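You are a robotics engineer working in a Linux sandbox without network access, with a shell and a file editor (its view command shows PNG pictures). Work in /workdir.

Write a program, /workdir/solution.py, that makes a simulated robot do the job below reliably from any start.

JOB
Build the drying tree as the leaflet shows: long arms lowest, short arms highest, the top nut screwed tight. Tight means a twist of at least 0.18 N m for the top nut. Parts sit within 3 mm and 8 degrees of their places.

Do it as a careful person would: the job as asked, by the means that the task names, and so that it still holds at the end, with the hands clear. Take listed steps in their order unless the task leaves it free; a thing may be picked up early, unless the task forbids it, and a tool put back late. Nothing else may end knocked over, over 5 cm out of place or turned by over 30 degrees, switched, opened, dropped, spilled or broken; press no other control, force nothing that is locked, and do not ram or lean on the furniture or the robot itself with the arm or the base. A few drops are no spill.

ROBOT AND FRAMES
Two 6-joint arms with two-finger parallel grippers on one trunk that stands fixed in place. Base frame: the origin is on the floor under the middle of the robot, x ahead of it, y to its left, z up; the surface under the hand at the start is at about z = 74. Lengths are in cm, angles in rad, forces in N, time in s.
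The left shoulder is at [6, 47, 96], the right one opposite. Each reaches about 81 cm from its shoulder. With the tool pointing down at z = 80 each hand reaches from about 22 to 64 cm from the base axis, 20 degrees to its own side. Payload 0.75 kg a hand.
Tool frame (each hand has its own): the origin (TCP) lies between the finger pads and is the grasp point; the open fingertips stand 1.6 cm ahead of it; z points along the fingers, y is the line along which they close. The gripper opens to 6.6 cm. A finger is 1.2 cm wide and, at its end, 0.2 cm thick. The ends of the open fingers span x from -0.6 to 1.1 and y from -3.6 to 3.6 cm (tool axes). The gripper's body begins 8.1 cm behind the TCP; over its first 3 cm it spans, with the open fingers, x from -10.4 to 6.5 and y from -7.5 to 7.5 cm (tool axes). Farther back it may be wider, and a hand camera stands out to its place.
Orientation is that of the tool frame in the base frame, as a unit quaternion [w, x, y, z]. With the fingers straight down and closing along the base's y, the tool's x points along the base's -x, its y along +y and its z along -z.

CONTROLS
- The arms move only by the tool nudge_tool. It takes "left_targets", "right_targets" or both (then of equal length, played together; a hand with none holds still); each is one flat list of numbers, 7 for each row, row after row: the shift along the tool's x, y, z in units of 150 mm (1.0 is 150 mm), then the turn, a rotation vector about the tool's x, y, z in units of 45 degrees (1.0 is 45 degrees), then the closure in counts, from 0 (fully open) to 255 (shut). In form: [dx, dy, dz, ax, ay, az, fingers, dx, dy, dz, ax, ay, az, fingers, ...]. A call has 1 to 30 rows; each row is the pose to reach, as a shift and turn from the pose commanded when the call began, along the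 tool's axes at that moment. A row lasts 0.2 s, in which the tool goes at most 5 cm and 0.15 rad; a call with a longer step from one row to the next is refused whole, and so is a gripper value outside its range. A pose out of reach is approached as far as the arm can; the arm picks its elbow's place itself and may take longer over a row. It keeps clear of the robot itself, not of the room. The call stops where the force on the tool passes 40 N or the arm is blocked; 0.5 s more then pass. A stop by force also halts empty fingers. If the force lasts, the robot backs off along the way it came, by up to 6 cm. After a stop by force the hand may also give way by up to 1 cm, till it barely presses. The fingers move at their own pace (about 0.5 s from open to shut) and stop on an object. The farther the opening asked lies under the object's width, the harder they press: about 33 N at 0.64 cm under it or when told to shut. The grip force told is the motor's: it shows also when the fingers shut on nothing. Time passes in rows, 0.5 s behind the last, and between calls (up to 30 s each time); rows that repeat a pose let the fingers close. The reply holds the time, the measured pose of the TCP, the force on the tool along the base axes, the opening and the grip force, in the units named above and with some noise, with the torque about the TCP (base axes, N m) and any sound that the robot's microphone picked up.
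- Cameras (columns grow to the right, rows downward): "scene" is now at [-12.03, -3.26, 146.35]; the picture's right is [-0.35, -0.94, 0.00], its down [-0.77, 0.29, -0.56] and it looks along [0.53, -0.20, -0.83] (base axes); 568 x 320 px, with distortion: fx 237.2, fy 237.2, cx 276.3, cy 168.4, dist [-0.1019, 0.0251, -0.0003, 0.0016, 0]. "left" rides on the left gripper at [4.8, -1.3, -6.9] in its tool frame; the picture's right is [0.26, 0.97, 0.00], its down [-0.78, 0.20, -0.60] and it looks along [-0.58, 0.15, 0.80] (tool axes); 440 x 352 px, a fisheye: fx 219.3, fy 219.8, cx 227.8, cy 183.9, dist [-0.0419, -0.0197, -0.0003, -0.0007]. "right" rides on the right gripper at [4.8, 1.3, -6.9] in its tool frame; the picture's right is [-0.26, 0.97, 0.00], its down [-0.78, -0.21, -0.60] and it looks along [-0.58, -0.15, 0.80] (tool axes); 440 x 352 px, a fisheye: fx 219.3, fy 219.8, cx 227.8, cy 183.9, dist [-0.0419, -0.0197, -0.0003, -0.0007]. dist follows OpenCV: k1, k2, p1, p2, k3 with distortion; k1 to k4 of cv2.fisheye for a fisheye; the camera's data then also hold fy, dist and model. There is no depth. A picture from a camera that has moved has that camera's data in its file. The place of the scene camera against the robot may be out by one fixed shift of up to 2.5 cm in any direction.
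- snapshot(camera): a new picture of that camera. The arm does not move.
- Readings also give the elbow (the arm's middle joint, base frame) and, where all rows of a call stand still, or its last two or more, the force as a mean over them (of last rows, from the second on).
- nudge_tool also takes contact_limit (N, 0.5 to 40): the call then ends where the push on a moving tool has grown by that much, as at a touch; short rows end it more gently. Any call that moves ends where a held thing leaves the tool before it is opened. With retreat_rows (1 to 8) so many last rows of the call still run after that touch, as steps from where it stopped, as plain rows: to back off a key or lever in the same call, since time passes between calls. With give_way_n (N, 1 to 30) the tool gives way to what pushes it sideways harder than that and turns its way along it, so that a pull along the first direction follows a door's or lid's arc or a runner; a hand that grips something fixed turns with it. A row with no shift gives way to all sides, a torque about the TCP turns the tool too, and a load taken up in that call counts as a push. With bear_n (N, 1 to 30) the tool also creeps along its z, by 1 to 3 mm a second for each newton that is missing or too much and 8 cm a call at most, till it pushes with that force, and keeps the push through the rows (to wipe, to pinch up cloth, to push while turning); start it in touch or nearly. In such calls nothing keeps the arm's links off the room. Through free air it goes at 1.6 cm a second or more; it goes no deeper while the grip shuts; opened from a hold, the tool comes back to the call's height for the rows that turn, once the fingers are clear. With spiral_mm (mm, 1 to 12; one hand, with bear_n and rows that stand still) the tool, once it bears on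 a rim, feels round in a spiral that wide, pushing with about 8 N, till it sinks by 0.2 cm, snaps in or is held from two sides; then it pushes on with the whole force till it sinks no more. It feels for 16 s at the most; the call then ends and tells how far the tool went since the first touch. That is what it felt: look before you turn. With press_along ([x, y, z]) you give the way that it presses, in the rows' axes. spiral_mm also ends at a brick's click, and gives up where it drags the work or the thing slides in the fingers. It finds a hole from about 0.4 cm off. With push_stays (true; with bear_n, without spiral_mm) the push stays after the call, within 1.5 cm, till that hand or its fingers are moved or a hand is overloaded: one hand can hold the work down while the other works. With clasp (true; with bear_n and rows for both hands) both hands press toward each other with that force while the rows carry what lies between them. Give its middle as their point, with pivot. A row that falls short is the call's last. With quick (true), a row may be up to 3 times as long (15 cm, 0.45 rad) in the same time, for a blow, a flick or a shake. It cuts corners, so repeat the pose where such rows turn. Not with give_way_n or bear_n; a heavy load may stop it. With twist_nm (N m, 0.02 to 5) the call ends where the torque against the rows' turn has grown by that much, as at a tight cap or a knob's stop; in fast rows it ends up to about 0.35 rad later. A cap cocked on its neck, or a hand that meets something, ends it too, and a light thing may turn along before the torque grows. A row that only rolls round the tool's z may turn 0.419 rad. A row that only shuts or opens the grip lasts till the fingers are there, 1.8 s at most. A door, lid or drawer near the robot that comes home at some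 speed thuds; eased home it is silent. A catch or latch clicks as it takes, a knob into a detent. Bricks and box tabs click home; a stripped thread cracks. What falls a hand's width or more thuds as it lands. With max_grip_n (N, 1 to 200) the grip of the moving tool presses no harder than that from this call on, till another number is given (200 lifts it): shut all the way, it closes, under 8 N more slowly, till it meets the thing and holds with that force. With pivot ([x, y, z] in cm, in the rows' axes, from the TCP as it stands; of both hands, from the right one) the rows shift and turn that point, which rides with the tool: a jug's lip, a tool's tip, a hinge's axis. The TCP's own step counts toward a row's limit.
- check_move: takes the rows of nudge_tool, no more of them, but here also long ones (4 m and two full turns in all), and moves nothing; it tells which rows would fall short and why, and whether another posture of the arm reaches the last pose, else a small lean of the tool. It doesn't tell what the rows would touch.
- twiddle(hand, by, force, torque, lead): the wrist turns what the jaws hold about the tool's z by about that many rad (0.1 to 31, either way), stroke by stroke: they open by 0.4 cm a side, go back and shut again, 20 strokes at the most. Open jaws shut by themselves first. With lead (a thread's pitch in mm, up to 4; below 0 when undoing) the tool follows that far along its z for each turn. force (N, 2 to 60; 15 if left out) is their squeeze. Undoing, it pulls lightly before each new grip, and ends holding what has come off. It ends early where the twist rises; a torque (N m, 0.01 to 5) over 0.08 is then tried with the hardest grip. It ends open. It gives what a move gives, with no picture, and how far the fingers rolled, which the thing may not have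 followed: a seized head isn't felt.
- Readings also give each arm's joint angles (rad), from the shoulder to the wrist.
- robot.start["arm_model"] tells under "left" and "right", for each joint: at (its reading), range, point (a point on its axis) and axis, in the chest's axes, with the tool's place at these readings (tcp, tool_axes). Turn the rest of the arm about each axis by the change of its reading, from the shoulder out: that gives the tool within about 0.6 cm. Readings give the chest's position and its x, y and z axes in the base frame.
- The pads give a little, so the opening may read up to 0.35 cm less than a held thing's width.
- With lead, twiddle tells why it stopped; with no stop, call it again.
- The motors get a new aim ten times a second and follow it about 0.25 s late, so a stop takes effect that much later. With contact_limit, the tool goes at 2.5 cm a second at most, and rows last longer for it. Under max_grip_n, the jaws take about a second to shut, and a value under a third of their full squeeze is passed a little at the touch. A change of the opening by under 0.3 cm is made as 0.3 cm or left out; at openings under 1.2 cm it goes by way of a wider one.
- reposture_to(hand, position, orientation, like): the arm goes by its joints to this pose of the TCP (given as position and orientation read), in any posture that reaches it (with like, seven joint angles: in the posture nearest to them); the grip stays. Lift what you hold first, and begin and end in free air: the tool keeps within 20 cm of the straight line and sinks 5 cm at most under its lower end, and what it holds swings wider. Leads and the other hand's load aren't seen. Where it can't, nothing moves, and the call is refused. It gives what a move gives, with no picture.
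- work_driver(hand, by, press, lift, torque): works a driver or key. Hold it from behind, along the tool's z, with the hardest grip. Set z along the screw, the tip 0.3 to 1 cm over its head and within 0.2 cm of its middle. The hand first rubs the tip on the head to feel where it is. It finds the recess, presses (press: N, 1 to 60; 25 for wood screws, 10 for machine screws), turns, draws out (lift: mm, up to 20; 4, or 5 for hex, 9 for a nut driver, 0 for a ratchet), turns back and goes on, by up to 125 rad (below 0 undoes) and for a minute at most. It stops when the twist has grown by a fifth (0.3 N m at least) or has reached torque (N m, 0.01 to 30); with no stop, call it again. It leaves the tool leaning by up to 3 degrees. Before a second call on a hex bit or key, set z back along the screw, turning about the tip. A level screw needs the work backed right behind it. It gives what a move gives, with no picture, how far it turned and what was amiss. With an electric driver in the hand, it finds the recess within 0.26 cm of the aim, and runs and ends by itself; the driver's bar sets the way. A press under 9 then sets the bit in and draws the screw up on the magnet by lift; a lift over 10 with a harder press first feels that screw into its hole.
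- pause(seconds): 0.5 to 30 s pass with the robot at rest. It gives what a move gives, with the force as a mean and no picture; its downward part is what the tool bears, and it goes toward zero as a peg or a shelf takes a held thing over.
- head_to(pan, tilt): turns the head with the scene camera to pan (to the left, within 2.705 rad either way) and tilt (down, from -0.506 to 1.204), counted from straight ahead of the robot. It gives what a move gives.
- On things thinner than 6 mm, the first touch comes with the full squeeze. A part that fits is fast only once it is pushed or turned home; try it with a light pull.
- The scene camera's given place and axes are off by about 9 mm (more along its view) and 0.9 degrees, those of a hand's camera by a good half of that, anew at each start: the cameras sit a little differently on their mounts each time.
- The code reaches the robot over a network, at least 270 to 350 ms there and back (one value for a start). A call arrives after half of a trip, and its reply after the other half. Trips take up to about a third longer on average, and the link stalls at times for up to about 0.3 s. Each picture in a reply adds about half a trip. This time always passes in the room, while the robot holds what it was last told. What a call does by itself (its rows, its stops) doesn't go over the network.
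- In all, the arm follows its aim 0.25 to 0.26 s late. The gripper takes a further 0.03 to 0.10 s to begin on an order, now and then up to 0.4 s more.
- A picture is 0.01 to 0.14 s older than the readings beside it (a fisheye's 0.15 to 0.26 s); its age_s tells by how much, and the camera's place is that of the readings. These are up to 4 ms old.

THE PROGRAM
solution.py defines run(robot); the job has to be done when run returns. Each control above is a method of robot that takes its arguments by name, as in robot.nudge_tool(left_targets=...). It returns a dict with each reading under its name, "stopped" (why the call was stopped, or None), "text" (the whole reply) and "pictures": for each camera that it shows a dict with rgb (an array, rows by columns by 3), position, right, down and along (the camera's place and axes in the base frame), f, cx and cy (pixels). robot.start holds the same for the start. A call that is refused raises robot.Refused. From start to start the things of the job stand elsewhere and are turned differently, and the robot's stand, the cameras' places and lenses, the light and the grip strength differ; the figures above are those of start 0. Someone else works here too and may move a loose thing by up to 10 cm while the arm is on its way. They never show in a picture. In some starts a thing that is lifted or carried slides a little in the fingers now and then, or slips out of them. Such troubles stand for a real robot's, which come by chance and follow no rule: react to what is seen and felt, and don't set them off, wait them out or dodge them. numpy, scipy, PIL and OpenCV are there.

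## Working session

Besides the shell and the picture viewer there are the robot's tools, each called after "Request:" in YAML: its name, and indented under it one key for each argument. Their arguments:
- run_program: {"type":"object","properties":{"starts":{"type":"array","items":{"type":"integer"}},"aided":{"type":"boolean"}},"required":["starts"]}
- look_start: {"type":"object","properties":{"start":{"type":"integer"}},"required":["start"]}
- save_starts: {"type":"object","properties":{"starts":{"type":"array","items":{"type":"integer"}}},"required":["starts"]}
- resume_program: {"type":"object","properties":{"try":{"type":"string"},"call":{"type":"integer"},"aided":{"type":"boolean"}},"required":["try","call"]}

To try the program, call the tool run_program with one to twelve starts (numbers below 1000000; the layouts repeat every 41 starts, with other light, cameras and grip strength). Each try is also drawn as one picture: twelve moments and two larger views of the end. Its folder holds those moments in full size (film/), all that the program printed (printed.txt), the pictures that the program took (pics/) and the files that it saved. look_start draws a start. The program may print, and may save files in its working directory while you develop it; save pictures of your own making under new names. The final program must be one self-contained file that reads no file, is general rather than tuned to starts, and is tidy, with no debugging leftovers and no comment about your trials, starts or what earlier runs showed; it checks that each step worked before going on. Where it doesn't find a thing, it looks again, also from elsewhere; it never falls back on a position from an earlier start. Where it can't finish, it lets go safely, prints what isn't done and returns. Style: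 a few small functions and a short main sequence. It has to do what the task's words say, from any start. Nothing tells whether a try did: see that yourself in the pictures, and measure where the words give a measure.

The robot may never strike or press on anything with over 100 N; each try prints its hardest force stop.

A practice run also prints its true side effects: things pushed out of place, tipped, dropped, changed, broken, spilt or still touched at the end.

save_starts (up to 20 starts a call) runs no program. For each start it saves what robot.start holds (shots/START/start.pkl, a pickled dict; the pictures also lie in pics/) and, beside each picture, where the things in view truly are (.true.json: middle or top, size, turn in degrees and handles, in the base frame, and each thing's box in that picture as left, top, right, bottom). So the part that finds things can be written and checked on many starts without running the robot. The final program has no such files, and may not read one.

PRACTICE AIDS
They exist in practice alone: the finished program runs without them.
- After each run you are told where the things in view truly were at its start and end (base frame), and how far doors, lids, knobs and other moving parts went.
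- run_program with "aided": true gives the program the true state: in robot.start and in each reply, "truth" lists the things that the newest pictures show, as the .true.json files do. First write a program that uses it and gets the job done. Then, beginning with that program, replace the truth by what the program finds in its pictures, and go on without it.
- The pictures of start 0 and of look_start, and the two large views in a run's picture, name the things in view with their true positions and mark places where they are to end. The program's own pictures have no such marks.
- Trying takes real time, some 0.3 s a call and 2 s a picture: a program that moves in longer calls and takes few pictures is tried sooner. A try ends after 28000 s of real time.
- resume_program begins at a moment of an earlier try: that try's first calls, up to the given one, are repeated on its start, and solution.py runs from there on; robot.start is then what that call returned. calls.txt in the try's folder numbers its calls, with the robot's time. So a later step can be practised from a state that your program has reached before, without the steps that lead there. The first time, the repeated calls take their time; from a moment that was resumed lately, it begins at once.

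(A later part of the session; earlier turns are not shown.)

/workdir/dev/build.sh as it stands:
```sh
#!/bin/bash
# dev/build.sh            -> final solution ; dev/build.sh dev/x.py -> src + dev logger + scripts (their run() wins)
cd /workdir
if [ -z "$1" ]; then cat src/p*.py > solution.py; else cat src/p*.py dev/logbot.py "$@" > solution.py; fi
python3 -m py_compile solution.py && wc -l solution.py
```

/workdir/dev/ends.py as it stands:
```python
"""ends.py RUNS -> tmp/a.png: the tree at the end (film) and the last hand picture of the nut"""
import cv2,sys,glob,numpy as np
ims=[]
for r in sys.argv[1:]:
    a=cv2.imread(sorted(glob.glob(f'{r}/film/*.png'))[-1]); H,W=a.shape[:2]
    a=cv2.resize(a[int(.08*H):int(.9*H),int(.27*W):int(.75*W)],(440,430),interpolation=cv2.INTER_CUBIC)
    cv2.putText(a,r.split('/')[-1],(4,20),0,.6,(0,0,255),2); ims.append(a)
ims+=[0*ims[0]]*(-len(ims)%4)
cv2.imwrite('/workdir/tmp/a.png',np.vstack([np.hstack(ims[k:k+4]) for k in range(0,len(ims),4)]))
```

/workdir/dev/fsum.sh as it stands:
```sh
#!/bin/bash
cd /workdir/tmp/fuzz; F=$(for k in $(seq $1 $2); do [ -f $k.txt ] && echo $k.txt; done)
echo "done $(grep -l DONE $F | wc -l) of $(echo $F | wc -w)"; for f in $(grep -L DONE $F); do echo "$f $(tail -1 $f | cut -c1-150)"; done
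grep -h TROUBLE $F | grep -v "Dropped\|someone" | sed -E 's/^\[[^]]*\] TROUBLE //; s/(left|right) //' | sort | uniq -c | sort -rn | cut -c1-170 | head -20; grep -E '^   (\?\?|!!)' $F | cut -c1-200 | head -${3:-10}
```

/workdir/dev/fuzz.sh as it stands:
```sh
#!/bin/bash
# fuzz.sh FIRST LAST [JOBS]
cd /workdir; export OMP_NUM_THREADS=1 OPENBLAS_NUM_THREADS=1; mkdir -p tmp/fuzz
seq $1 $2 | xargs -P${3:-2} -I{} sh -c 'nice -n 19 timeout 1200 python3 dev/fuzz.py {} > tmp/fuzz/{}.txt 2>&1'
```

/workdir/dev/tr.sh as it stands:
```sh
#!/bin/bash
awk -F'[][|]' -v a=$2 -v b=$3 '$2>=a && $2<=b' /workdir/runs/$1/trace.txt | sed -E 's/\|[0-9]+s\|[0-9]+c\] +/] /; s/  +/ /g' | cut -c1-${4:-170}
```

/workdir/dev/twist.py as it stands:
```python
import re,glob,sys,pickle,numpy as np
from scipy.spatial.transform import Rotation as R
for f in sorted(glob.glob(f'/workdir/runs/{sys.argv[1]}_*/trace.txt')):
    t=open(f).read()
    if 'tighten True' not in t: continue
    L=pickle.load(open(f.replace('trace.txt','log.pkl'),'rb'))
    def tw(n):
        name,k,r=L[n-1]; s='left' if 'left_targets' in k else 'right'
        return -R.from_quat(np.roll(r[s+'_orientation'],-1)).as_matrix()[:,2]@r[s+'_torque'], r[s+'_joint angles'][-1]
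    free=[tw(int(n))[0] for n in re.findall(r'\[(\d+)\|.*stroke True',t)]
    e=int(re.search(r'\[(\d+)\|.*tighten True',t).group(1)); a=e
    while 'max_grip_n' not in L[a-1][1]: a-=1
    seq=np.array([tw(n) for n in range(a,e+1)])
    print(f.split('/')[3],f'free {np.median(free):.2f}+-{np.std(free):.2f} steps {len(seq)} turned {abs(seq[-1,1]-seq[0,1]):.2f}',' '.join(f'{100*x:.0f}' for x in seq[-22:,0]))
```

View /workdir/tmp/a.png

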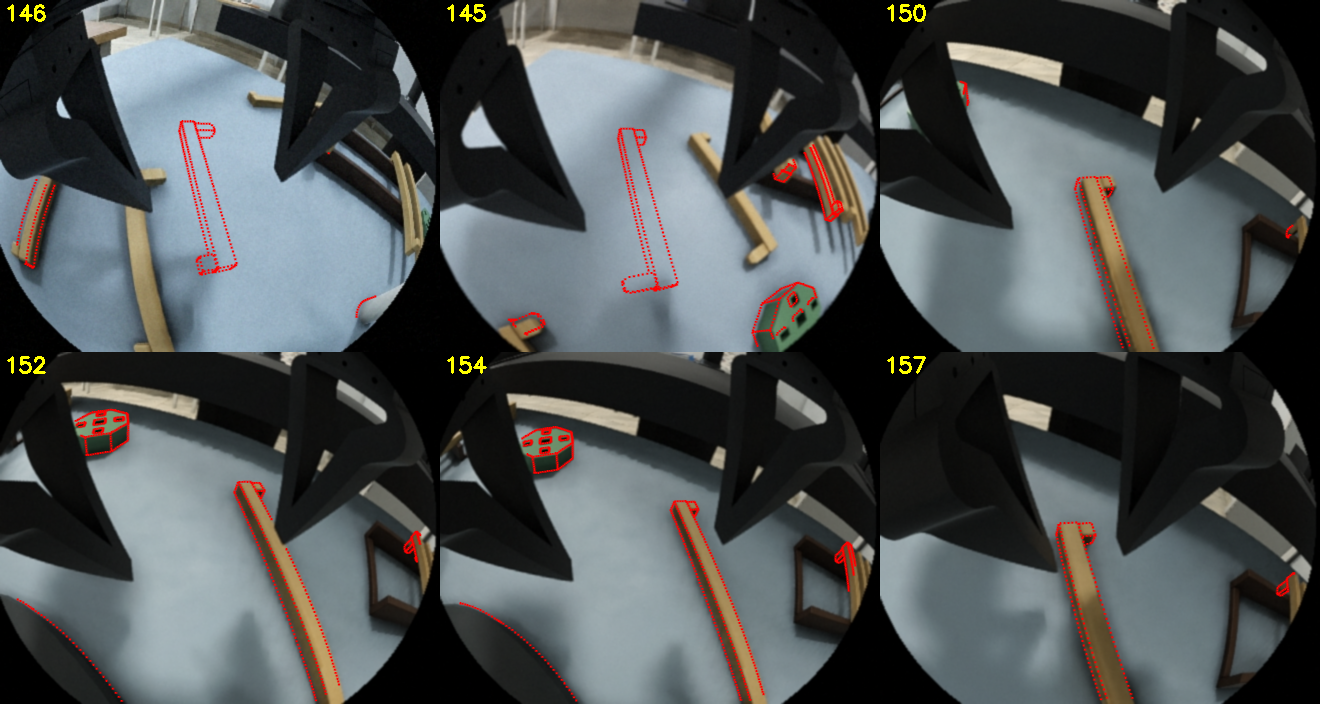

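```bash
cd /workdir && grep -B4 -A2 '!!' tmp/fuzz/26.txt | cut -c1-170; ps -eo rss,cmd | grep fuzz.py | grep -v "sh -c\|grep\|timeout\|xargs"; free -m; dev/fsum.sh 22 70; df -h /workdir | tail -1
```

```text
[1002|2252s|116c]   handover True
[1012|2274s|117c]   lined up left tilt 26 room 0.47
[1018|2299s|117c] 19 short arm
[1018|2299s|117c]   take short arm@26,40,76(up -1.0) left tilt 4 w1.2 - at [ 8.8 -0.   0.4]
   !! clearance 2.82 -0.22 -0.22 take
   !! clearance 1.23 -0.47 -0.47 take
[1045|2352s|121c]   take short arm@30,-15,116(up 0.4) right tilt 25 w1.2 fit at [0.5 0.  0.8]
[1065|2398s|121c]   handover True
               total        used        free      shared  buff/cache   available
Mem:            3984         589        3061          13         616        3395
Swap:              0           0           0
done 14 of 16
36.txt [699|1607s|45c]   take top post@59,-46,79 right tilt 0 w1.2 fit at [0. 0. 9.]
37.txt [623|1431s|41c]   take medium arm@45,45,75(up 0.0) left tilt 0 w1.2 - at [8.5 0.2 0.6]
26.txt:   !! clearance 2.82 -0.22 -0.22 take
26.txt:   !! clearance 1.23 -0.47 -0.47 take
/dev/vda        252G  8.8G   73G  11% /
```

```bash
cd /workdir && cp -r src tmp/src_051 && dev/build.sh dev/trace.py dev/job.py; (nohup sh -c 'while pgrep -f "dev/fuzz.sh 22" >/dev/null; do sleep 20; done' >/dev/null 2>&1 &); pkill -f "while pgrep"; pkill -f "xargs -P2"; (nohup dev/fuzz.sh 38 130 2 >/dev/null 2>&1 &) ; sleep 60; free -m | head -2
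```

```text
2349 solution.py
               total        used        free      shared  buff/cache   available
Mem:            3984         718        2928          13         620        3266
```

Request:
run_program:
  starts: [530,531,532,533,534,535,536,537,545]

```text
start 530: the program ran to its end; ended at 3126 s after 1512 calls; force stops 0; side effects: none; picture: runs/051_start530/film.png
truly, at the start (base frame, cm): drying tree foot middle [51.1, 4.5, 76.9], turned 31.0 degrees; drip dish middle [55.9, 25.0, 74.8], turned -84.0 degrees; post middle [56.9, -20.9, 80.1], turned -81.0 degrees; hub middle [59.8, -11.2, 75.0], turned -4.0 degrees; long arm middle [35.8, 19.8, 76.5], turned 9.0 degrees; long arm middle [33.8, -21.0, 76.5], turned -1.0 degrees; long arm middle [35.3, 23.3, 76.5], turned 9.0 degrees; long arm middle [42.8, -49.0, 74.6], turned 6.0 degrees; post middle [63.5, -20.5, 80.1], turned -95.0 degrees; hub middle [51.2, -33.6, 75.0], turned -52.0 degrees; medium arm middle [33.2, 26.7, 76.5], turned 9.0 degrees; medium arm middle [32.2, -28.2, 76.5], turned -1.0 degrees; medium arm middle [35.9, 48.5, 74.6], turned -175.0 degrees; medium arm middle [32.1, -31.8, 76.5], turned -1.0 degrees; threaded top post middle [50.9, -19.8, 79.5], turned -119.0 degrees; hub middle [73.9, -27.7, 75.0], turned -78.0 degrees
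truly, at the end (base frame, cm): drying tree foot middle [31.5, -7.8, 76.9], turned 32.0 degrees; drip dish middle [31.4, -7.7, 76.0], turned -174.0 degrees; post middle [31.5, -7.8, 83.1], turned -149.0 degrees; hub middle [31.5, -7.8, 104.5], turned -102.0 degrees; long arm middle [34.0, 2.7, 86.3], turned 77.0 degrees; long arm middle [21.0, -5.3, 86.3], turned 167.0 degrees; long arm middle [29.0, -18.3, 86.3], turned -103.0 degrees; post middle [31.5, -7.8, 92.6], turned -12.0 degrees; hub middle [31.5, -7.8, 85.5], turned 167.0 degrees; medium arm middle [36.4, -15.7, 95.8], turned -58.0 degrees; medium arm middle [26.6, 0.1, 95.8], turned 122.0 degrees; medium arm middle [39.4, -2.9, 95.8], turned 32.0 degrees; medium arm middle [23.6, -12.7, 95.8], turned -148.0 degrees; threaded top post middle [31.5, -7.8, 101.5], turned 35.0 degrees; hub middle [31.5, -7.8, 95.0], turned 32.0 degrees; short arm middle [33.0, -0.1, 105.4], turned 78.0 degrees
21 parts, tight True {'pecks': 25}
[1512] end; real 4912 s, cpu 225 s, 306 MB

start 531: the program ran to its end; ended at 3621 s after 1702 calls; force stops 0; side effects: none; picture: runs/051_start531/film.png
truly, at the start (base frame, cm): drying tree foot middle [47.8, -6.7, 76.9], turned -91.0 degrees; drip dish middle [64.0, 26.7, 74.8], turned 1.0 degrees; post middle [68.3, -18.9, 80.1], turned -92.0 degrees; hub middle [61.7, -11.7, 75.0], turned -160.0 degrees; long arm middle [41.5, 22.0, 76.5], turned 0.0 degrees; long arm middle [39.9, -25.3, 76.5], turned 3.0 degrees; long arm middle [47.0, 9.8, 74.6], turned 3.0 degrees; long arm middle [40.1, -28.9, 76.5], turned 3.0 degrees; post middle [54.3, -26.6, 80.1], turned -70.0 degrees; hub middle [63.5, 5.7, 75.0], turned 5.0 degrees; medium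 arm middle [40.0, 29.2, 76.5], turned 0.0 degrees; medium arm middle [34.2, -11.5, 74.6], turned 80.0 degrees; medium arm middle [40.0, 32.8, 76.5], turned 0.0 degrees; medium arm middle [47.3, -56.4, 74.6], turned 9.0 degrees; threaded top post middle [70.6, -27.8, 79.5], turned -76.0 degrees; hub middle [56.1, -39.3, 75.0], turned 75.0 degrees
truly, at the end (base frame, cm): drying tree foot middle [31.3, -7.9, 76.9], turned -98.0 degrees; drip dish middle [31.2, -7.8, 76.0], turned -45.0 degrees; post middle [31.3, -7.9, 92.6], turned -142.0 degrees; hub middle [31.3, -7.9, 95.0], turned -7.0 degrees; long arm middle [22.6, -14.3, 86.3], turned -144.0 degrees; long arm middle [40.0, -1.6, 86.3], turned 36.0 degrees; long arm middle [37.7, -16.6, 86.3], turned -54.0 degrees; long arm middle [24.9, 0.8, 86.3], turned 126.0 degrees; hub middle [31.3, -7.9, 104.5], turned -51.0 degrees; medium arm middle [32.3, 1.3, 95.8], turned 83.0 degrees; medium arm middle [40.5, -9.0, 95.8], turned -7.0 degrees; medium arm middle [22.0, -6.9, 95.8], turned 173.0 degrees; medium arm middle [30.2, -17.2, 95.8], turned -97.0 degrees; threaded top post middle [31.3, -7.9, 101.5], turned -4.0 degrees; hub middle [31.3, -7.9, 85.5], turned 126.0 degrees; short arm middle [37.4, -3.0, 105.4], turned 39.0 degrees
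21 parts, tight True {'pecks': 56, 'troubles': 2}
[1702] end; real 5490 s, cpu 271 s, 308 MB

start 532: the program ran to its end; ended at 3265 s after 1539 calls; force stops 0; side effects: none; picture: runs/051_start532/film.png
truly, at the start (base frame, cm): drying tree foot middle [42.0, -8.5, 76.9], turned 88.0 degrees; drip dish middle [59.8, 20.3, 74.8], turned 175.0 degrees; post middle [60.9, -14.1, 80.1], turned -124.0 degrees; hub middle [63.0, -4.2, 75.0], turned 110.0 degrees; long arm middle [31.4, 12.3, 75.1], turned -101.0 degrees; long arm middle [37.6, -26.1, 76.5], turned -8.0 degrees; long arm middle [43.8, 17.8, 74.6], turned -92.0 degrees; long arm middle [37.1, -29.7, 76.5], turned -8.0 degrees; post middle [53.0, -31.1, 80.1], turned -89.0 degrees; hub middle [58.5, -39.1, 75.0], turned -13.0 degrees; medium arm middle [57.3, 38.7, 74.6], turned -157.0 degrees; medium arm middle [35.1, -33.0, 76.5], turned -8.0 degrees; medium arm middle [35.0, 27.8, 76.5], turned 0.0 degrees; medium arm middle [34.6, -36.6, 76.5], turned -8.0 degrees; threaded top post middle [50.9, -26.6, 79.5], turned -67.0 degrees; hub middle [48.0, -41.1, 75.0], turned -174.0 degrees
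truly, at the end (base frame, cm): drying tree foot middle [30.9, -7.8, 76.9], turned 89.0 degrees; drip dish middle [30.9, -7.8, 76.0], turned 79.0 degrees; post middle [30.9, -7.8, 92.6], turned -133.0 degrees; hub middle [30.9, -7.8, 104.5], turned -133.0 degrees; long arm middle [38.6, -15.5, 86.3], turned -45.0 degrees; long arm middle [38.6, -0.2, 86.3], turned 45.0 degrees; long arm middle [23.3, -15.5, 86.3], turned -135.0 degrees; long arm middle [23.3, -0.2, 86.3], turned 135.0 degrees; post middle [30.9, -7.8, 83.1], turned -180.0 degrees; hub middle [30.9, -7.8, 85.5], turned 45.0 degrees; medium arm middle [21.6, -8.0, 95.8], turned -179.0 degrees; medium arm middle [40.2, -7.6, 95.8], turned 1.0 degrees; medium arm middle [31.2, -17.1, 95.8], turned -89.0 degrees; medium arm middle [30.7, 1.5, 95.8], turned 91.0 degrees; threaded top post middle [30.9, -7.8, 101.5], turned -86.0 degrees; hub middle [30.9, -7.8, 95.0], turned 91.0 degrees
21 parts, tight True {'pecks': 25, 'troubles': 3}
[1539] end; real 4923 s, cpu 244 s, 306 MB

start 533: the program ran to its end; ended at 2769 s after 1330 calls; force stops 0; side effects: none; picture: runs/051_start533/film.png
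truly, at the start (base frame, cm): drying tree foot middle [45.8, -5.0, 76.9], turned -90.0 degrees; drip dish middle [57.0, 22.9, 74.8], turned -93.0 degrees; post middle [59.6, -22.0, 80.1], turned -96.0 degrees; hub middle [67.0, -38.2, 75.0], turned -105.0 degrees; long arm middle [36.4, 16.6, 76.5], turned 7.0 degrees; long arm middle [32.0, -18.9, 74.6], turned 179.0 degrees; long arm middle [35.9, 20.2, 76.5], turned 7.0 degrees; long arm middle [38.6, -29.9, 76.5], turned 6.0 degrees; post middle [55.8, -29.9, 80.1], turned -59.0 degrees; hub middle [61.9, -52.6, 75.0], turned -2.0 degrees; medium arm middle [32.3, 7.1, 74.6], turned 21.0 degrees; medium arm middle [37.5, -33.6, 76.5], turned 6.0 degrees; medium arm middle [46.0, 29.7, 74.6], turned 37.0 degrees; medium arm middle [37.9, -37.2, 76.5], turned 6.0 degrees; threaded top post middle [64.1, -25.8, 79.5], turned -83.0 degrees; hub middle [37.9, -56.2, 75.0], turned -5.0 degrees
truly, at the end (base frame, cm): drying tree foot middle [30.5, -8.1, 76.9], turned -99.0 degrees; drip dish middle [30.6, -8.1, 76.0], turned 140.0 degrees; post middle [30.5, -8.1, 92.6], turned -51.0 degrees; hub middle [30.5, -8.1, 104.5], turned 39.0 degrees; long arm middle [21.9, -14.7, 86.3], turned -142.0 degrees; long arm middle [37.1, -16.6, 86.3], turned -52.0 degrees; long arm middle [23.9, 0.5, 86.3], turned 128.0 degrees; long arm middle [39.1, -1.5, 86.3], turned 38.0 degrees; post middle [30.5, -8.1, 83.1], turned 172.0 degrees; hub middle [30.5, -8.1, 95.0], turned 173.0 degrees; medium arm middle [21.3, -7.0, 95.8], turned 173.0 degrees; medium arm middle [29.4, -17.3, 95.8], turned -97.0 degrees; medium arm middle [31.6, 1.1, 95.8], turned 83.0 degrees; medium arm middle [39.8, -9.2, 95.8], turned -7.0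 degrees; threaded top post middle [30.5, -8.1, 101.5], turned -3.0 degrees; hub middle [30.5, -8.1, 85.5], turned -52.0 degrees
21 parts, tight True {'pecks': 25}
[1330] end; real 4357 s, cpu 183 s, 304 MB

start 534: the program ran to its end; ended at 2666 s after 1266 calls; force stops 0; side effects: none; picture: runs/051_start534/film.png
truly, at the start (base frame, cm): drying tree foot middle [41.1, -0.9, 76.9], turned 80.0 degrees; drip dish middle [58.4, 19.5, 74.8], turned -90.0 degrees; post middle [51.1, -22.4, 80.1], turned -66.0 degrees; hub middle [62.2, 3.8, 75.0], turned 80.0 degrees; long arm middle [35.4, -19.7, 74.6], turned -2.0 degrees; long arm middle [33.2, -26.7, 76.5], turned 0.0 degrees; long arm middle [34.4, 19.6, 76.5], turned 3.0 degrees; long arm middle [33.2, -30.3, 76.5], turned 0.0 degrees; post middle [62.8, -20.5, 80.1], turned -95.0 degrees; hub middle [75.2, -33.7, 75.0], turned 117.0 degrees; medium arm middle [32.7, 23.1, 76.5], turned 3.0 degrees; medium arm middle [35.7, -51.8, 74.6], turned 6.0 degrees; medium arm middle [49.1, 34.5, 74.6], turned 137.0 degrees; medium arm middle [31.6, -37.5, 76.5], turned 0.0 degrees; threaded top post middle [60.1, -37.1, 79.5], turned -55.0 degrees; hub middle [49.0, -34.6, 75.0], turned -27.0 degrees
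truly, at the end (base frame, cm): drying tree foot middle [31.0, -8.3, 76.9], turned 78.0 degrees; drip dish middle [31.0, -8.3, 76.0], turned -131.0 degrees; post middle [31.0, -8.3, 83.1], turned -103.0 degrees; hub middle [31.0, -8.3, 95.0], turned 78.0 degrees; long arm middle [36.6, -17.6, 86.3], turned -59.0 degrees; long arm middle [40.2, -2.7, 86.3], turned 31.0 degrees; long arm middle [25.3, 0.9, 86.3], turned 121.0 degrees; long arm middle [21.8, -14.0, 86.3], turned -149.0 degrees; post middle [31.0, -8.3, 92.6], turned -146.0 degrees; hub middle [31.0, -8.3, 104.5], turned 124.0 degrees; medium arm middle [32.9, 0.8, 95.8], turned 78.0 degrees; medium arm middle [29.0, -17.4, 95.8], turned -102.0 degrees; medium arm middle [21.9, -6.3, 95.8], turned 168.0 degrees; medium arm middle [40.1, -10.2, 95.8], turned -12.0 degrees; threaded top post middle [31.0, -8.3, 101.5], turned -99.0 degrees; hub middle [31.0, -8.3, 85.5], turned -149.0 degrees
21 parts, tight True {'pecks': 26}
[1266] end; real 4178 s, cpu 175 s, 301 MB

start 535: the program ran to its end; ended at 3248 s after 1541 calls; force stops 0; side effects: none; picture: runs/051_start535/film.png
truly, at the start (base frame, cm): drying tree foot middle [42.4, -10.4, 76.9], turned -88.0 degrees; drip dish middle [53.9, 17.5, 74.8], turned 70.0 degrees; post middle [51.4, -28.2, 80.1], turned -100.0 degrees; hub middle [57.6, -20.2, 75.0], turned -131.0 degrees; long arm middle [28.6, 5.1, 74.8], turned -31.0 degrees; long arm middle [30.1, -28.4, 76.5], turned -6.0 degrees; long arm middle [28.4, 12.5, 76.5], turned -29.0 degrees; long arm middle [29.7, -32.0, 76.5], turned -6.0 degrees; post middle [45.2, -28.6, 80.1], turned -104.0 degrees; hub middle [25.6, -61.9, 75.0], turned -78.0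 degrees; medium arm middle [26.5, -3.6, 74.6], turned -56.0 degrees; medium arm middle [27.9, -35.4, 76.5], turned -6.0 degrees; medium arm middle [30.6, 19.5, 76.5], turned -29.0 degrees; medium arm middle [27.5, -39.0, 76.5], turned -6.0 degrees; threaded top post middle [55.1, -43.1, 79.5], turned -89.0 degrees; hub middle [47.1, -40.4, 75.0], turned -131.0 degrees
truly, at the end (base frame, cm): drying tree foot middle [38.4, -14.9, 76.9], turned -64.0 degrees; drip dish middle [38.5, -15.0, 76.0], turned 180.0 degrees; post middle [38.4, -14.9, 92.6], turned 164.0 degrees; hub middle [38.4, -14.9, 85.5], turned -18.0 degrees; long arm middle [35.1, -25.2, 86.3], turned -108.0 degrees; long arm middle [28.1, -11.5, 86.3], turned 162.0 degrees; long arm middle [41.7, -4.6, 86.3], turned 72.0 degrees; long arm middle [48.7, -18.2, 86.3], turned -18.0 degrees; post middle [38.4, -14.9, 83.1], turned -63.0 degrees; hub middle [38.4, -14.9, 104.5], turned -106.0 degrees; medium arm middle [30.2, -19.4, 95.8], turned -151.0 degrees; medium arm middle [46.6, -10.4, 95.8], turned 29.0 degrees; medium arm middle [42.9, -23.0, 95.8], turned -61.0 degrees; medium arm middle [33.9, -6.7, 95.8], turned 119.0 degrees; threaded top post middle [38.4, -14.9, 101.5], turned 31.0 degrees; hub middle [38.4, -14.9, 95.0], turned 29.0 degrees
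21 parts, tight True {'pecks': 37}
[1541] end; real 5160 s, cpu 260 s, 305 MB

start 536: the program ran to its end; ended at 3359 s after 1622 calls; force stops 0; side effects: none; picture: runs/051_start536/film.png
truly, at the start (base frame, cm): drying tree foot middle [50.7, -0.3, 76.9], turned 95.0 degrees; drip dish middle [51.2, 25.9, 74.8], turned 169.0 degrees; post middle [59.3, -13.1, 80.1], turned -101.0 degrees; hub middle [27.0, -9.6, 75.0], turned -139.0 degrees; long arm middle [23.2, 5.2, 75.5], turned -92.0 degrees; long arm middle [30.9, -23.0, 76.5], turned -7.0 degrees; long arm middle [30.1, 6.2, 74.6], turned -21.0 degrees; long arm middle [30.5, -26.6, 76.5], turned -7.0 degrees; post middle [48.0, -24.1, 80.1], turned -59.0 degrees; hub middle [43.0, -14.7, 75.0], turned 14.0 degrees; medium arm middle [31.1, 28.2, 76.5], turned -2.0 degrees; medium arm middle [28.6, -29.9, 76.5], turned -7.0 degrees; medium arm middle [31.2, 31.8, 76.5], turned -2.0 degrees; medium arm middle [28.1, -33.5, 76.5], turned -7.0 degrees; threaded top post middle [43.7, -33.0, 79.5], turned -82.0 degrees; hub middle [63.5, -34.4, 75.0], turned 41.0 degrees
truly, at the end (base frame, cm): drying tree foot middle [33.0, -10.1, 76.9], turned 77.0 degrees; drip dish middle [33.0, -10.1, 76.0], turned 87.0 degrees; post middle [33.1, -10.1, 92.6], turned -146.0 degrees; hub middle [33.0, -10.1, 104.5], turned 34.0 degrees; long arm middle [23.8, -15.7, 86.3], turned -149.0 degrees; long arm middle [42.3, -4.5, 86.3], turned 31.0 degrees; long arm middle [27.4, -0.8, 86.3], turned 121.0 degrees; long arm middle [38.7, -19.3, 86.3], turned -59.0 degrees; post middle [33.1, -10.1, 83.1], turned 167.0 degrees; hub middle [33.0, -10.1, 95.0], turned 170.0 degrees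; medium arm middle [34.7, -0.9, 95.8], turned 80.0 degrees; medium arm middle [42.2, -11.8, 95.8], turned -10.0 degrees; medium arm middle [31.4, -19.3, 95.8], turned -100.0 degrees; medium arm middle [23.9, -8.4, 95.8], turned 170.0 degrees; threaded top post middle [33.1, -10.1, 101.5], turned -99.0 degrees; hub middle [33.0, -10.1, 85.5], turned -59.0 degrees
21 parts, tight True {'pecks': 58, 'troubles': 2}
[1622] end; real 5125 s, cpu 244 s, 304 MB

start 537: the program ran to its end; ended at 3002 s after 1476 calls; force stops 0; side effects: none; picture: runs/051_start537/film.png
truly, at the start (base frame, cm): drying tree foot middle [50.0, 11.9, 76.9], turned 99.0 degrees; drip dish middle [52.3, 42.3, 74.8], turned -74.0 degrees; post middle [53.5, -10.3, 80.1], turned -79.0 degrees; hub middle [46.5, -12.4, 75.0], turned 166.0 degrees; long arm middle [28.7, 25.0, 74.6], turned -19.0 degrees; long arm middle [30.5, -10.4, 76.5], turned 0.0 degrees; long arm middle [31.5, 35.6, 76.5], turned 0.0 degrees; long arm middle [30.5, -14.0, 76.5], turned 0.0 degrees; post middle [62.7, -10.6, 80.1], turned -124.0 degrees; hub middle [27.8, 3.0, 75.0], turned 94.0 degrees; medium arm middle [30.0, 39.2, 76.5], turned 0.0 degrees; medium arm middle [45.5, -33.4, 74.6], turned -91.0 degrees; medium arm middle [30.0, 42.8, 76.5], turned 0.0 degrees; medium arm middle [42.9, -18.6, 74.6], turned -15.0 degrees; threaded top post middle [54.3, -24.1, 79.5], turned -86.0 degrees; hub middle [26.9, -35.7, 75.0], turned -67.0 degrees
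truly, at the end (base frame, cm): drying tree foot middle [31.2, 8.0, 76.9], turned 97.0 degrees; drip dish middle [31.2, 8.1, 76.0], turned -122.0 degrees; post middle [31.2, 8.0, 83.1], turned -83.0 degrees; hub middle [31.2, 8.0, 95.0], turned 99.0 degrees; long arm middle [37.7, 16.7, 86.3], turned 53.0 degrees; long arm middle [24.7, -0.6, 86.3], turned -127.0 degrees; long arm middle [22.6, 14.6, 86.3], turned 143.0 degrees; long arm middle [39.8, 1.5, 86.3], turned -37.0 degrees; post middle [31.2, 8.0, 92.6], turned -36.0 degrees; hub middle [31.2, 8.0, 104.5], turned -126.0 degrees; medium arm middle [29.8, 17.3, 95.8], turned 99.0 degrees; medium arm middle [32.6, -1.2, 95.8], turned -81.0 degrees; medium arm middle [40.4, 9.5, 95.8], turned 9.0 degrees; medium arm middle [22.0, 6.6, 95.8], turned -171.0 degrees; threaded top post middle [31.2, 8.0, 101.5], turned 11.0 degrees; hub middle [31.2, 8.1, 85.5], turned 143.0 degrees
21 parts, tight True {'pecks': 27, 'troubles': 1}
[1476] end; real 4829 s, cpu 235 s, 306 MB

start 545: the program ran to its end; ended at 3612 s after 1716 calls; force stops 0; side effects: none; picture: runs/051_start545/film.png
truly, at the start (base frame, cm): drying tree foot middle [41.4, 7.3, 76.9], turned -94.0 degrees; drip dish middle [55.4, 30.1, 74.8], turned 180.0 degrees; post middle [67.8, -11.4, 80.1], turned -88.0 degrees; hub middle [55.6, 2.6, 75.0], turned -31.0 degrees; long arm middle [34.6, 16.2, 74.6], turned -155.0 degrees; long arm middle [35.9, -17.1, 76.5], turned 1.0 degrees; long arm middle [36.5, 30.6, 76.5], turned 0.0 degrees; long arm middle [36.0, -20.7, 76.5], turned 1.0 degrees; post middle [51.7, -24.0, 80.1], turned -103.0 degrees; hub middle [59.7, -28.4, 75.0], turned -99.0 degrees; medium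 arm middle [31.0, 22.8, 74.6], turned 0.0 degrees; medium arm middle [55.0, -11.5, 74.6], turned 113.0 degrees; medium arm middle [35.0, 37.8, 76.5], turned 0.0 degrees; medium arm middle [28.9, -39.2, 74.6], turned -41.0 degrees; threaded top post middle [70.9, -16.6, 79.5], turned -86.0 degrees; hub middle [33.8, -8.1, 75.0], turned 135.0 degrees
truly, at the end (base frame, cm): drying tree foot middle [30.8, 8.3, 76.9], turned -87.0 degrees; drip dish middle [30.8, 8.4, 76.0], turned 150.0 degrees; hub middle [30.8, 8.3, 104.5], turned -39.0 degrees; long arm middle [22.7, 15.5, 86.3], turned 138.0 degrees; long arm middle [23.6, 0.3, 86.3], turned -132.0 degrees; long arm middle [38.0, 16.4, 86.3], turned 48.0 degrees; long arm middle [38.8, 1.1, 86.3], turned -42.0 degrees; hub middle [30.8, 8.3, 95.0], turned 7.0 degrees; medium arm middle [21.5, 7.2, 95.8], turned -173.0 degrees; medium arm middle [40.0, 9.3, 95.8], turned 7.0 degrees; medium arm middle [31.8, -1.0, 95.8], turned -83.0 degrees; medium arm middle [29.7, 17.5, 95.8], turned 97.0 degrees; threaded top post middle [30.8, 8.3, 101.5], turned -82.0 degrees; hub middle [30.8, 8.3, 85.5], turned 138.0 degrees; short arm middle [35.8, 14.3, 105.4], turned 51.0 degrees; short arm middle [36.8, 3.3, 105.4], turned -39.0 degrees
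21 parts, tight True {'pecks': 35, 'troubles': 1}
[1716] end; real 5427 s, cpu 271 s, 308 MB
```

```bash
cd /workdir; grep TROUBLE runs/051_*/trace.txt | cut -c10-210; python3 dev/twist.py 051; dev/fsum.sh 38 130 20; python3 dev/ends.py runs/051_*; grep -h "thread False" runs/051_*/trace.txt | cut -c1-250
```

```text
start531/trace.txt:[1008|2070s|156c] TROUBLE Lost: the top post does not go onto the post  <build add_part>
start531/trace.txt:[1461|3031s|256c] TROUBLE Trouble: the nut cannot be taken so that it can be fitted  <build add_part fetch>
start532/trace.txt:[247|546s|82c] TROUBLE Lost: the hub is not where it was seen  <build add_part fetch lift take_from_table take examine find_near>
start532/trace.txt:[287|643s|88c] TROUBLE Lost: the hub is not where it was seen  <build add_part fetch lift take_from_table take examine find_near>
start532/trace.txt:[617|1335s|142c] TROUBLE Lost: the post is not where it was seen  <build add_part fetch lift take_from_table take examine find_near>
start536/trace.txt:[859|1735s|163c] TROUBLE Dropped: the medium arm has slipped from the right hand  <build add_part fetch lift glide shift play>
start536/trace.txt:[890|1805s|169c] TROUBLE Dropped: the medium arm has slipped from the right hand  <build add_part fetch lift glide shift play>
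start537/trace.txt:[793|1572s|170c] TROUBLE Lost: the medium arm is not where it was seen  <build add_part fetch lift take_from_table take examine find_near>
start545/trace.txt:[694|1443s|151c] TROUBLE Lost: the hub is not where it was seen  <build add_part fetch lift take_from_table take examine find_near>
051_start530 free 0.09+-0.02 steps 24 turned 0.33 9 11 7 16 19 21 24 28 30 32 30 28 32 39 36 34 36 44 40 37 43 44
051_start531 free 0.12+-0.01 steps 24 turned 0.33 13 17 19 21 24 23 25 27 27 32 34 35 33 34 37 38 36 34 40 41 45 45
051_start532 free 0.12+-0.03 steps 36 turned 0.51 26 28 29 31 36 33 34 33 36 37 30 31 34 34 38 28 45 39 45 37 45 45
051_start533 free 0.11+-0.03 steps 23 turned 0.32 8 11 16 12 14 21 19 25 25 26 30 28 31 30 35 35 38 36 36 39 42 44
051_start534 free 0.11+-0.02 steps 24 turned 0.32 11 12 17 18 24 23 26 31 29 33 29 33 37 34 37 39 40 40 42 43 43 46
051_start535 free 0.09+-0.02 steps 25 turned 0.34 9 8 19 10 23 24 25 34 25 32 30 33 37 37 35 30 36 41 41 40 44 46
051_start536 free 0.14+-0.04 steps 24 turned 0.32 12 10 15 21 19 23 22 31 28 29 33 33 30 39 35 32 43 35 36 39 44 47
051_start537 free 0.08+-0.03 steps 29 turned 0.41 24 20 27 27 28 26 32 36 33 34 33 34 35 31 33 37 41 38 39 40 44 44
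051_start545 free 0.09+-0.02 steps 24 turned 0.33 11 10 10 12 18 24 26 27 25 25 29 29 36 35 37 38 35 36 39 38 45 44
done 72 of 77
67.txt [1287|3008s|218c] FAILED at 21: NoWay no hand can get at the nut
73.txt [2502|5301s|898c] FAILED at 21: Dropped the nut has slipped from the right hand
98.txt [1717|3609s|269c] FAILED at 14: Dropped the short arm has slipped from the left hand
110.txt [2009|4351s|385c]   take nut@46,-13,76 right tilt 0 w3.3 - at [0.  0.  2.6]
114.txt [3|11s|0c] 1 foot
     10 Trouble: the nut cannot be taken so that it can be fitted  <build add_part fetch>
      9 NoWay: no hand can get at the nut  <build add_part fetch lift lift lift lift>
      6 Trouble: the medium arm cannot be taken so that it can be fitted  <build add_part fetch>
44.txt:   !! clearance 6.79 -0.06 -0.06 take
44.txt:   !! clearance 1.35 -0.01 -0.01 take
105.txt:   !! clearance 3.52 -0.23 -0.2 take
105.txt:   !! clearance 1.45 -0.13 -0.13 take
[961|1976s|155c]     thread False pecks 14 14,-6,-18 >-94,-16,-26 14,-5,-17 25,-6,-15 4,4,-17 18,-22,-17 25,18,-14 -1,-12,-16 31,-30,-16 12,11,-14 4,-24,-17 33,12,-18 -12,8,-19 29,-30,-19 27,19,-16
[1007|2068s|156c]     thread False pecks 14 19,3,-18 >-73,-5,-24 22,-18,-19 38,-17,-17 19,-2,-20 36,-39,-20 45,-4,-16 18,-22,-20 61,-29,-18 22,15,-18 10,-34,-22 50,-1,-19 11,-12,-23 42,-44,-19 40,12,-19
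[411|876s|117c]     thread False pecks 32 14,-3,4 23,-12,5 33,-0,3 15,-1,1 3,-14,5 7,15,4 -24,-8,4 13,-11,5 -13,20,10 -15,-22,3 24,3,8 -27,11,6 19,-31,8 7,24,11 -31,-8,2 34,-4,8 -25,19,7 -9,-30,3 28,17,11 -36,-2,3 26,-23,9 -0,39,7 -22,-24,5 38,-3,7 -
[946|1965s|186c]     thread False pecks 1 3,-18,-10 >86,-42,-164
```

View /workdir/tmp/a.png

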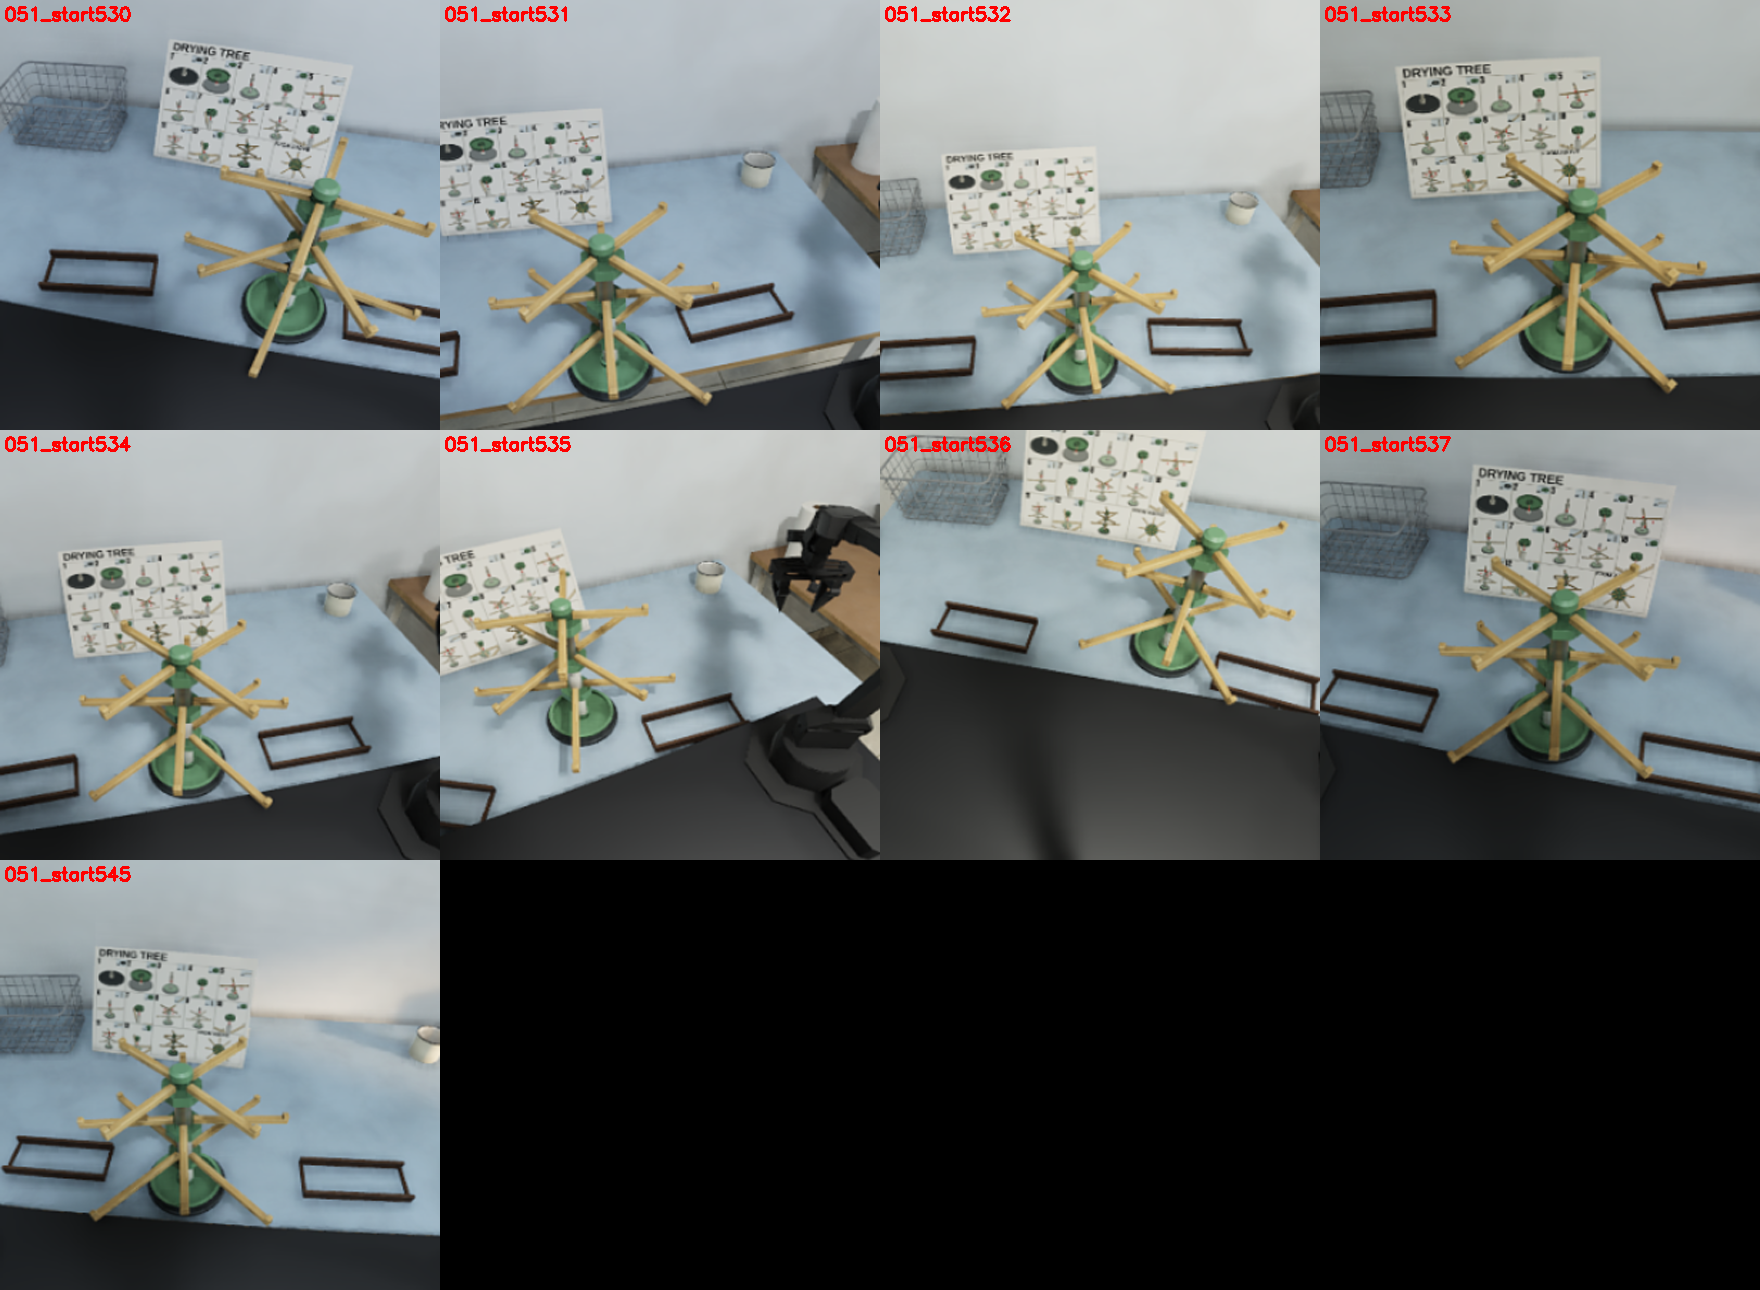

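```bash
cd /workdir && dev/tr.sh 051_start531 1290 1600 170 | grep -v "near " | head -90
```

```text
[1290] hold share 0.69/1 pad [0.04 0.15 0.01] turn [-0. -0.9 -0.2] w 1.08
[1290] take short arm@55,4,97(up 0.9) right tilt 36 w1.2 fit at [0.5 0. 0.8]
[1307] taken pad off [-0. 0. -0.22] turn [0. 1.2 0. ] w 1.12
[1312] handover True
[1317] hold share 0.59/1 pad [-0.14 -0.02 -0.01] turn [0. 0.3 0.2] w 1.08
[1321] hold share 0.66/3 pad [-0.02 -0. 0.02] turn [ 0. -0. 0.2] w 1.08
[1322] lined up right tilt 13 room 0.59
[1322] base moved [ 0.32 -0.64 -0.51] [-0.6 -1.2 0.7] tilt [-0.4 -0.6] share 0.62/3
[1326] thread True pecks 1 5,-1,-69 >-4,14,-158
[1329] slid [-0.23 0.02 0.19] [ 0.4 -0.4 -0.1] F [1.3 3.2 9.6]
[1333] height left 0.15 share 0.84 views 1
[1333] 21 nut
[1333] take nut@67,-41,76 right tilt 23 w3.3 - at [ 0. -0. 2.6]
[1351] taken pad off [ 0.04 -0.02 -0.12] turn [ 0. -0.6 0. ] w 3.2
[1353] hold share 0.58/1 pad [-0. -0.01 0. ] turn [-0. -0.1 -0. ] w 3.2
[1358] hold share 0.63/1 pad [-0. -0. -0.01] turn [-0. 0.5 0. ] w 3.2
[1363] put nut@52,-41,76
[1363] take nut@52,-41,76 right tilt 0 w3.3 - at [0. 0. 2.6]
[1378] taken pad off [0.11 0. 0.08] turn [ 0. -0.6 0. ] w 3.24
[1380] hold share 0.75/1 pad [-0.02 0.01 -0. ] turn [-0. 0.3 -0. ] w 3.24
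[1383] hold share 0.67/1 pad [ 0.01 0. -0.03] turn [-0. 0. -0.] w 3.24
[1388] put nut@52,-40,76
[1388] take nut@52,-40,76 right tilt 0 w3.3 fit at [0. 0. 2.6]
[1402] taken pad off [0.02 0. 0.04] turn [ 0. -0.3 0. ] w 3.24
[1404] hold share 0.62/1 pad [ 0.01 0.01 -0.02] turn [ 0. 0.1 -0. ] w 3.24
[1406] hold share 0.77/1 pad [-0.01 -0. -0. ] turn [-0. 0.1 -0. ] w 3.24
[1411] put nut@52,-39,76
[1411] take nut@52,-39,76 right tilt 0 w3.3 - at [0. 0. 2.6]
[1427] taken pad off [-0.04 -0.09 0.01] turn [-0. -0.2 0. ] w 3.2
[1429] hold share 0.65/1 pad [-0.02 -0.03 -0.04] turn [0. 0.5 0. ] w 3.2
[1432] hold share 0.63/1 pad [ 0. 0.02 -0.01] turn [-0. -0.1 0. ] w 3.2
[1437] put nut@53,-39,76
[1437] take nut@53,-39,76 right tilt 0 w3.3 - at [0. 0. 2.6]
[1451] taken pad off [-0.06 -0.02 -0.04] turn [-0. -0.5 -0. ] w 3.2
[1453] hold share 0.64/1 pad [-0.05 -0.01 -0.04] turn [-0. -0.2 0. ] w 3.2
[1455] hold share 0.61/1 pad [ 0.01 0. -0.02] turn [ 0. -0. 0.] w 3.2
[1461] put nut@52,-39,76
[1461] TROUBLE Trouble: the nut cannot be taken so that it can be fitted <build add_part fetch>
[1523] tree moved [-0.15 0.29 -0.11] [ 0.2 -0.5 0.8] share 0.70/5
[1523] looked again, missing {}
[1523] 21 nut
[1523] take nut@51,-39,76 right tilt 0 w3.3 fit at [0. 0. 2.6]
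[1536] taken pad off [ 0.05 0.02 -0.1 ] turn [-0. -0.1 0. ] w 3.2
[1542] hold share 0.69/1 pad [-0.01 0.01 -0.08] turn [-0. 0.1 -0. ] w 3.2
[1546] hold share 0.68/3 pad [ 0. 0.01 -0.03] turn [-0. 0.2 -0. ] w 3.2
[1547] lined up right tilt 1 room 0.21
[1547] base moved [-0.13 -0.46 0.07] [-1.7 -0.8 -1.2] tilt [-0.6 1.2] share 0.64/3
[1553] thread True pecks 2 -4,61,17 13,-24,-46 >24,-36,-52
[1555] stroke True -2.13>1.85 w 3.24 moved [ 0.06 -0.05 -0.17] room 0.23 
[1558] 22 screw
[1571] stroke True -1.99>2.00 w 3.32 moved [ 0.05 0.24 -0.13] room 0.28 
[1583] stroke True -1.99>2.00 w 3.24 moved [ 0.05 0.21 -0.09] room 0.30 
[1594] stroke True -1.99>1.99 w 3.28 moved [-0. 0.12 -0.08] room 0.29 
```

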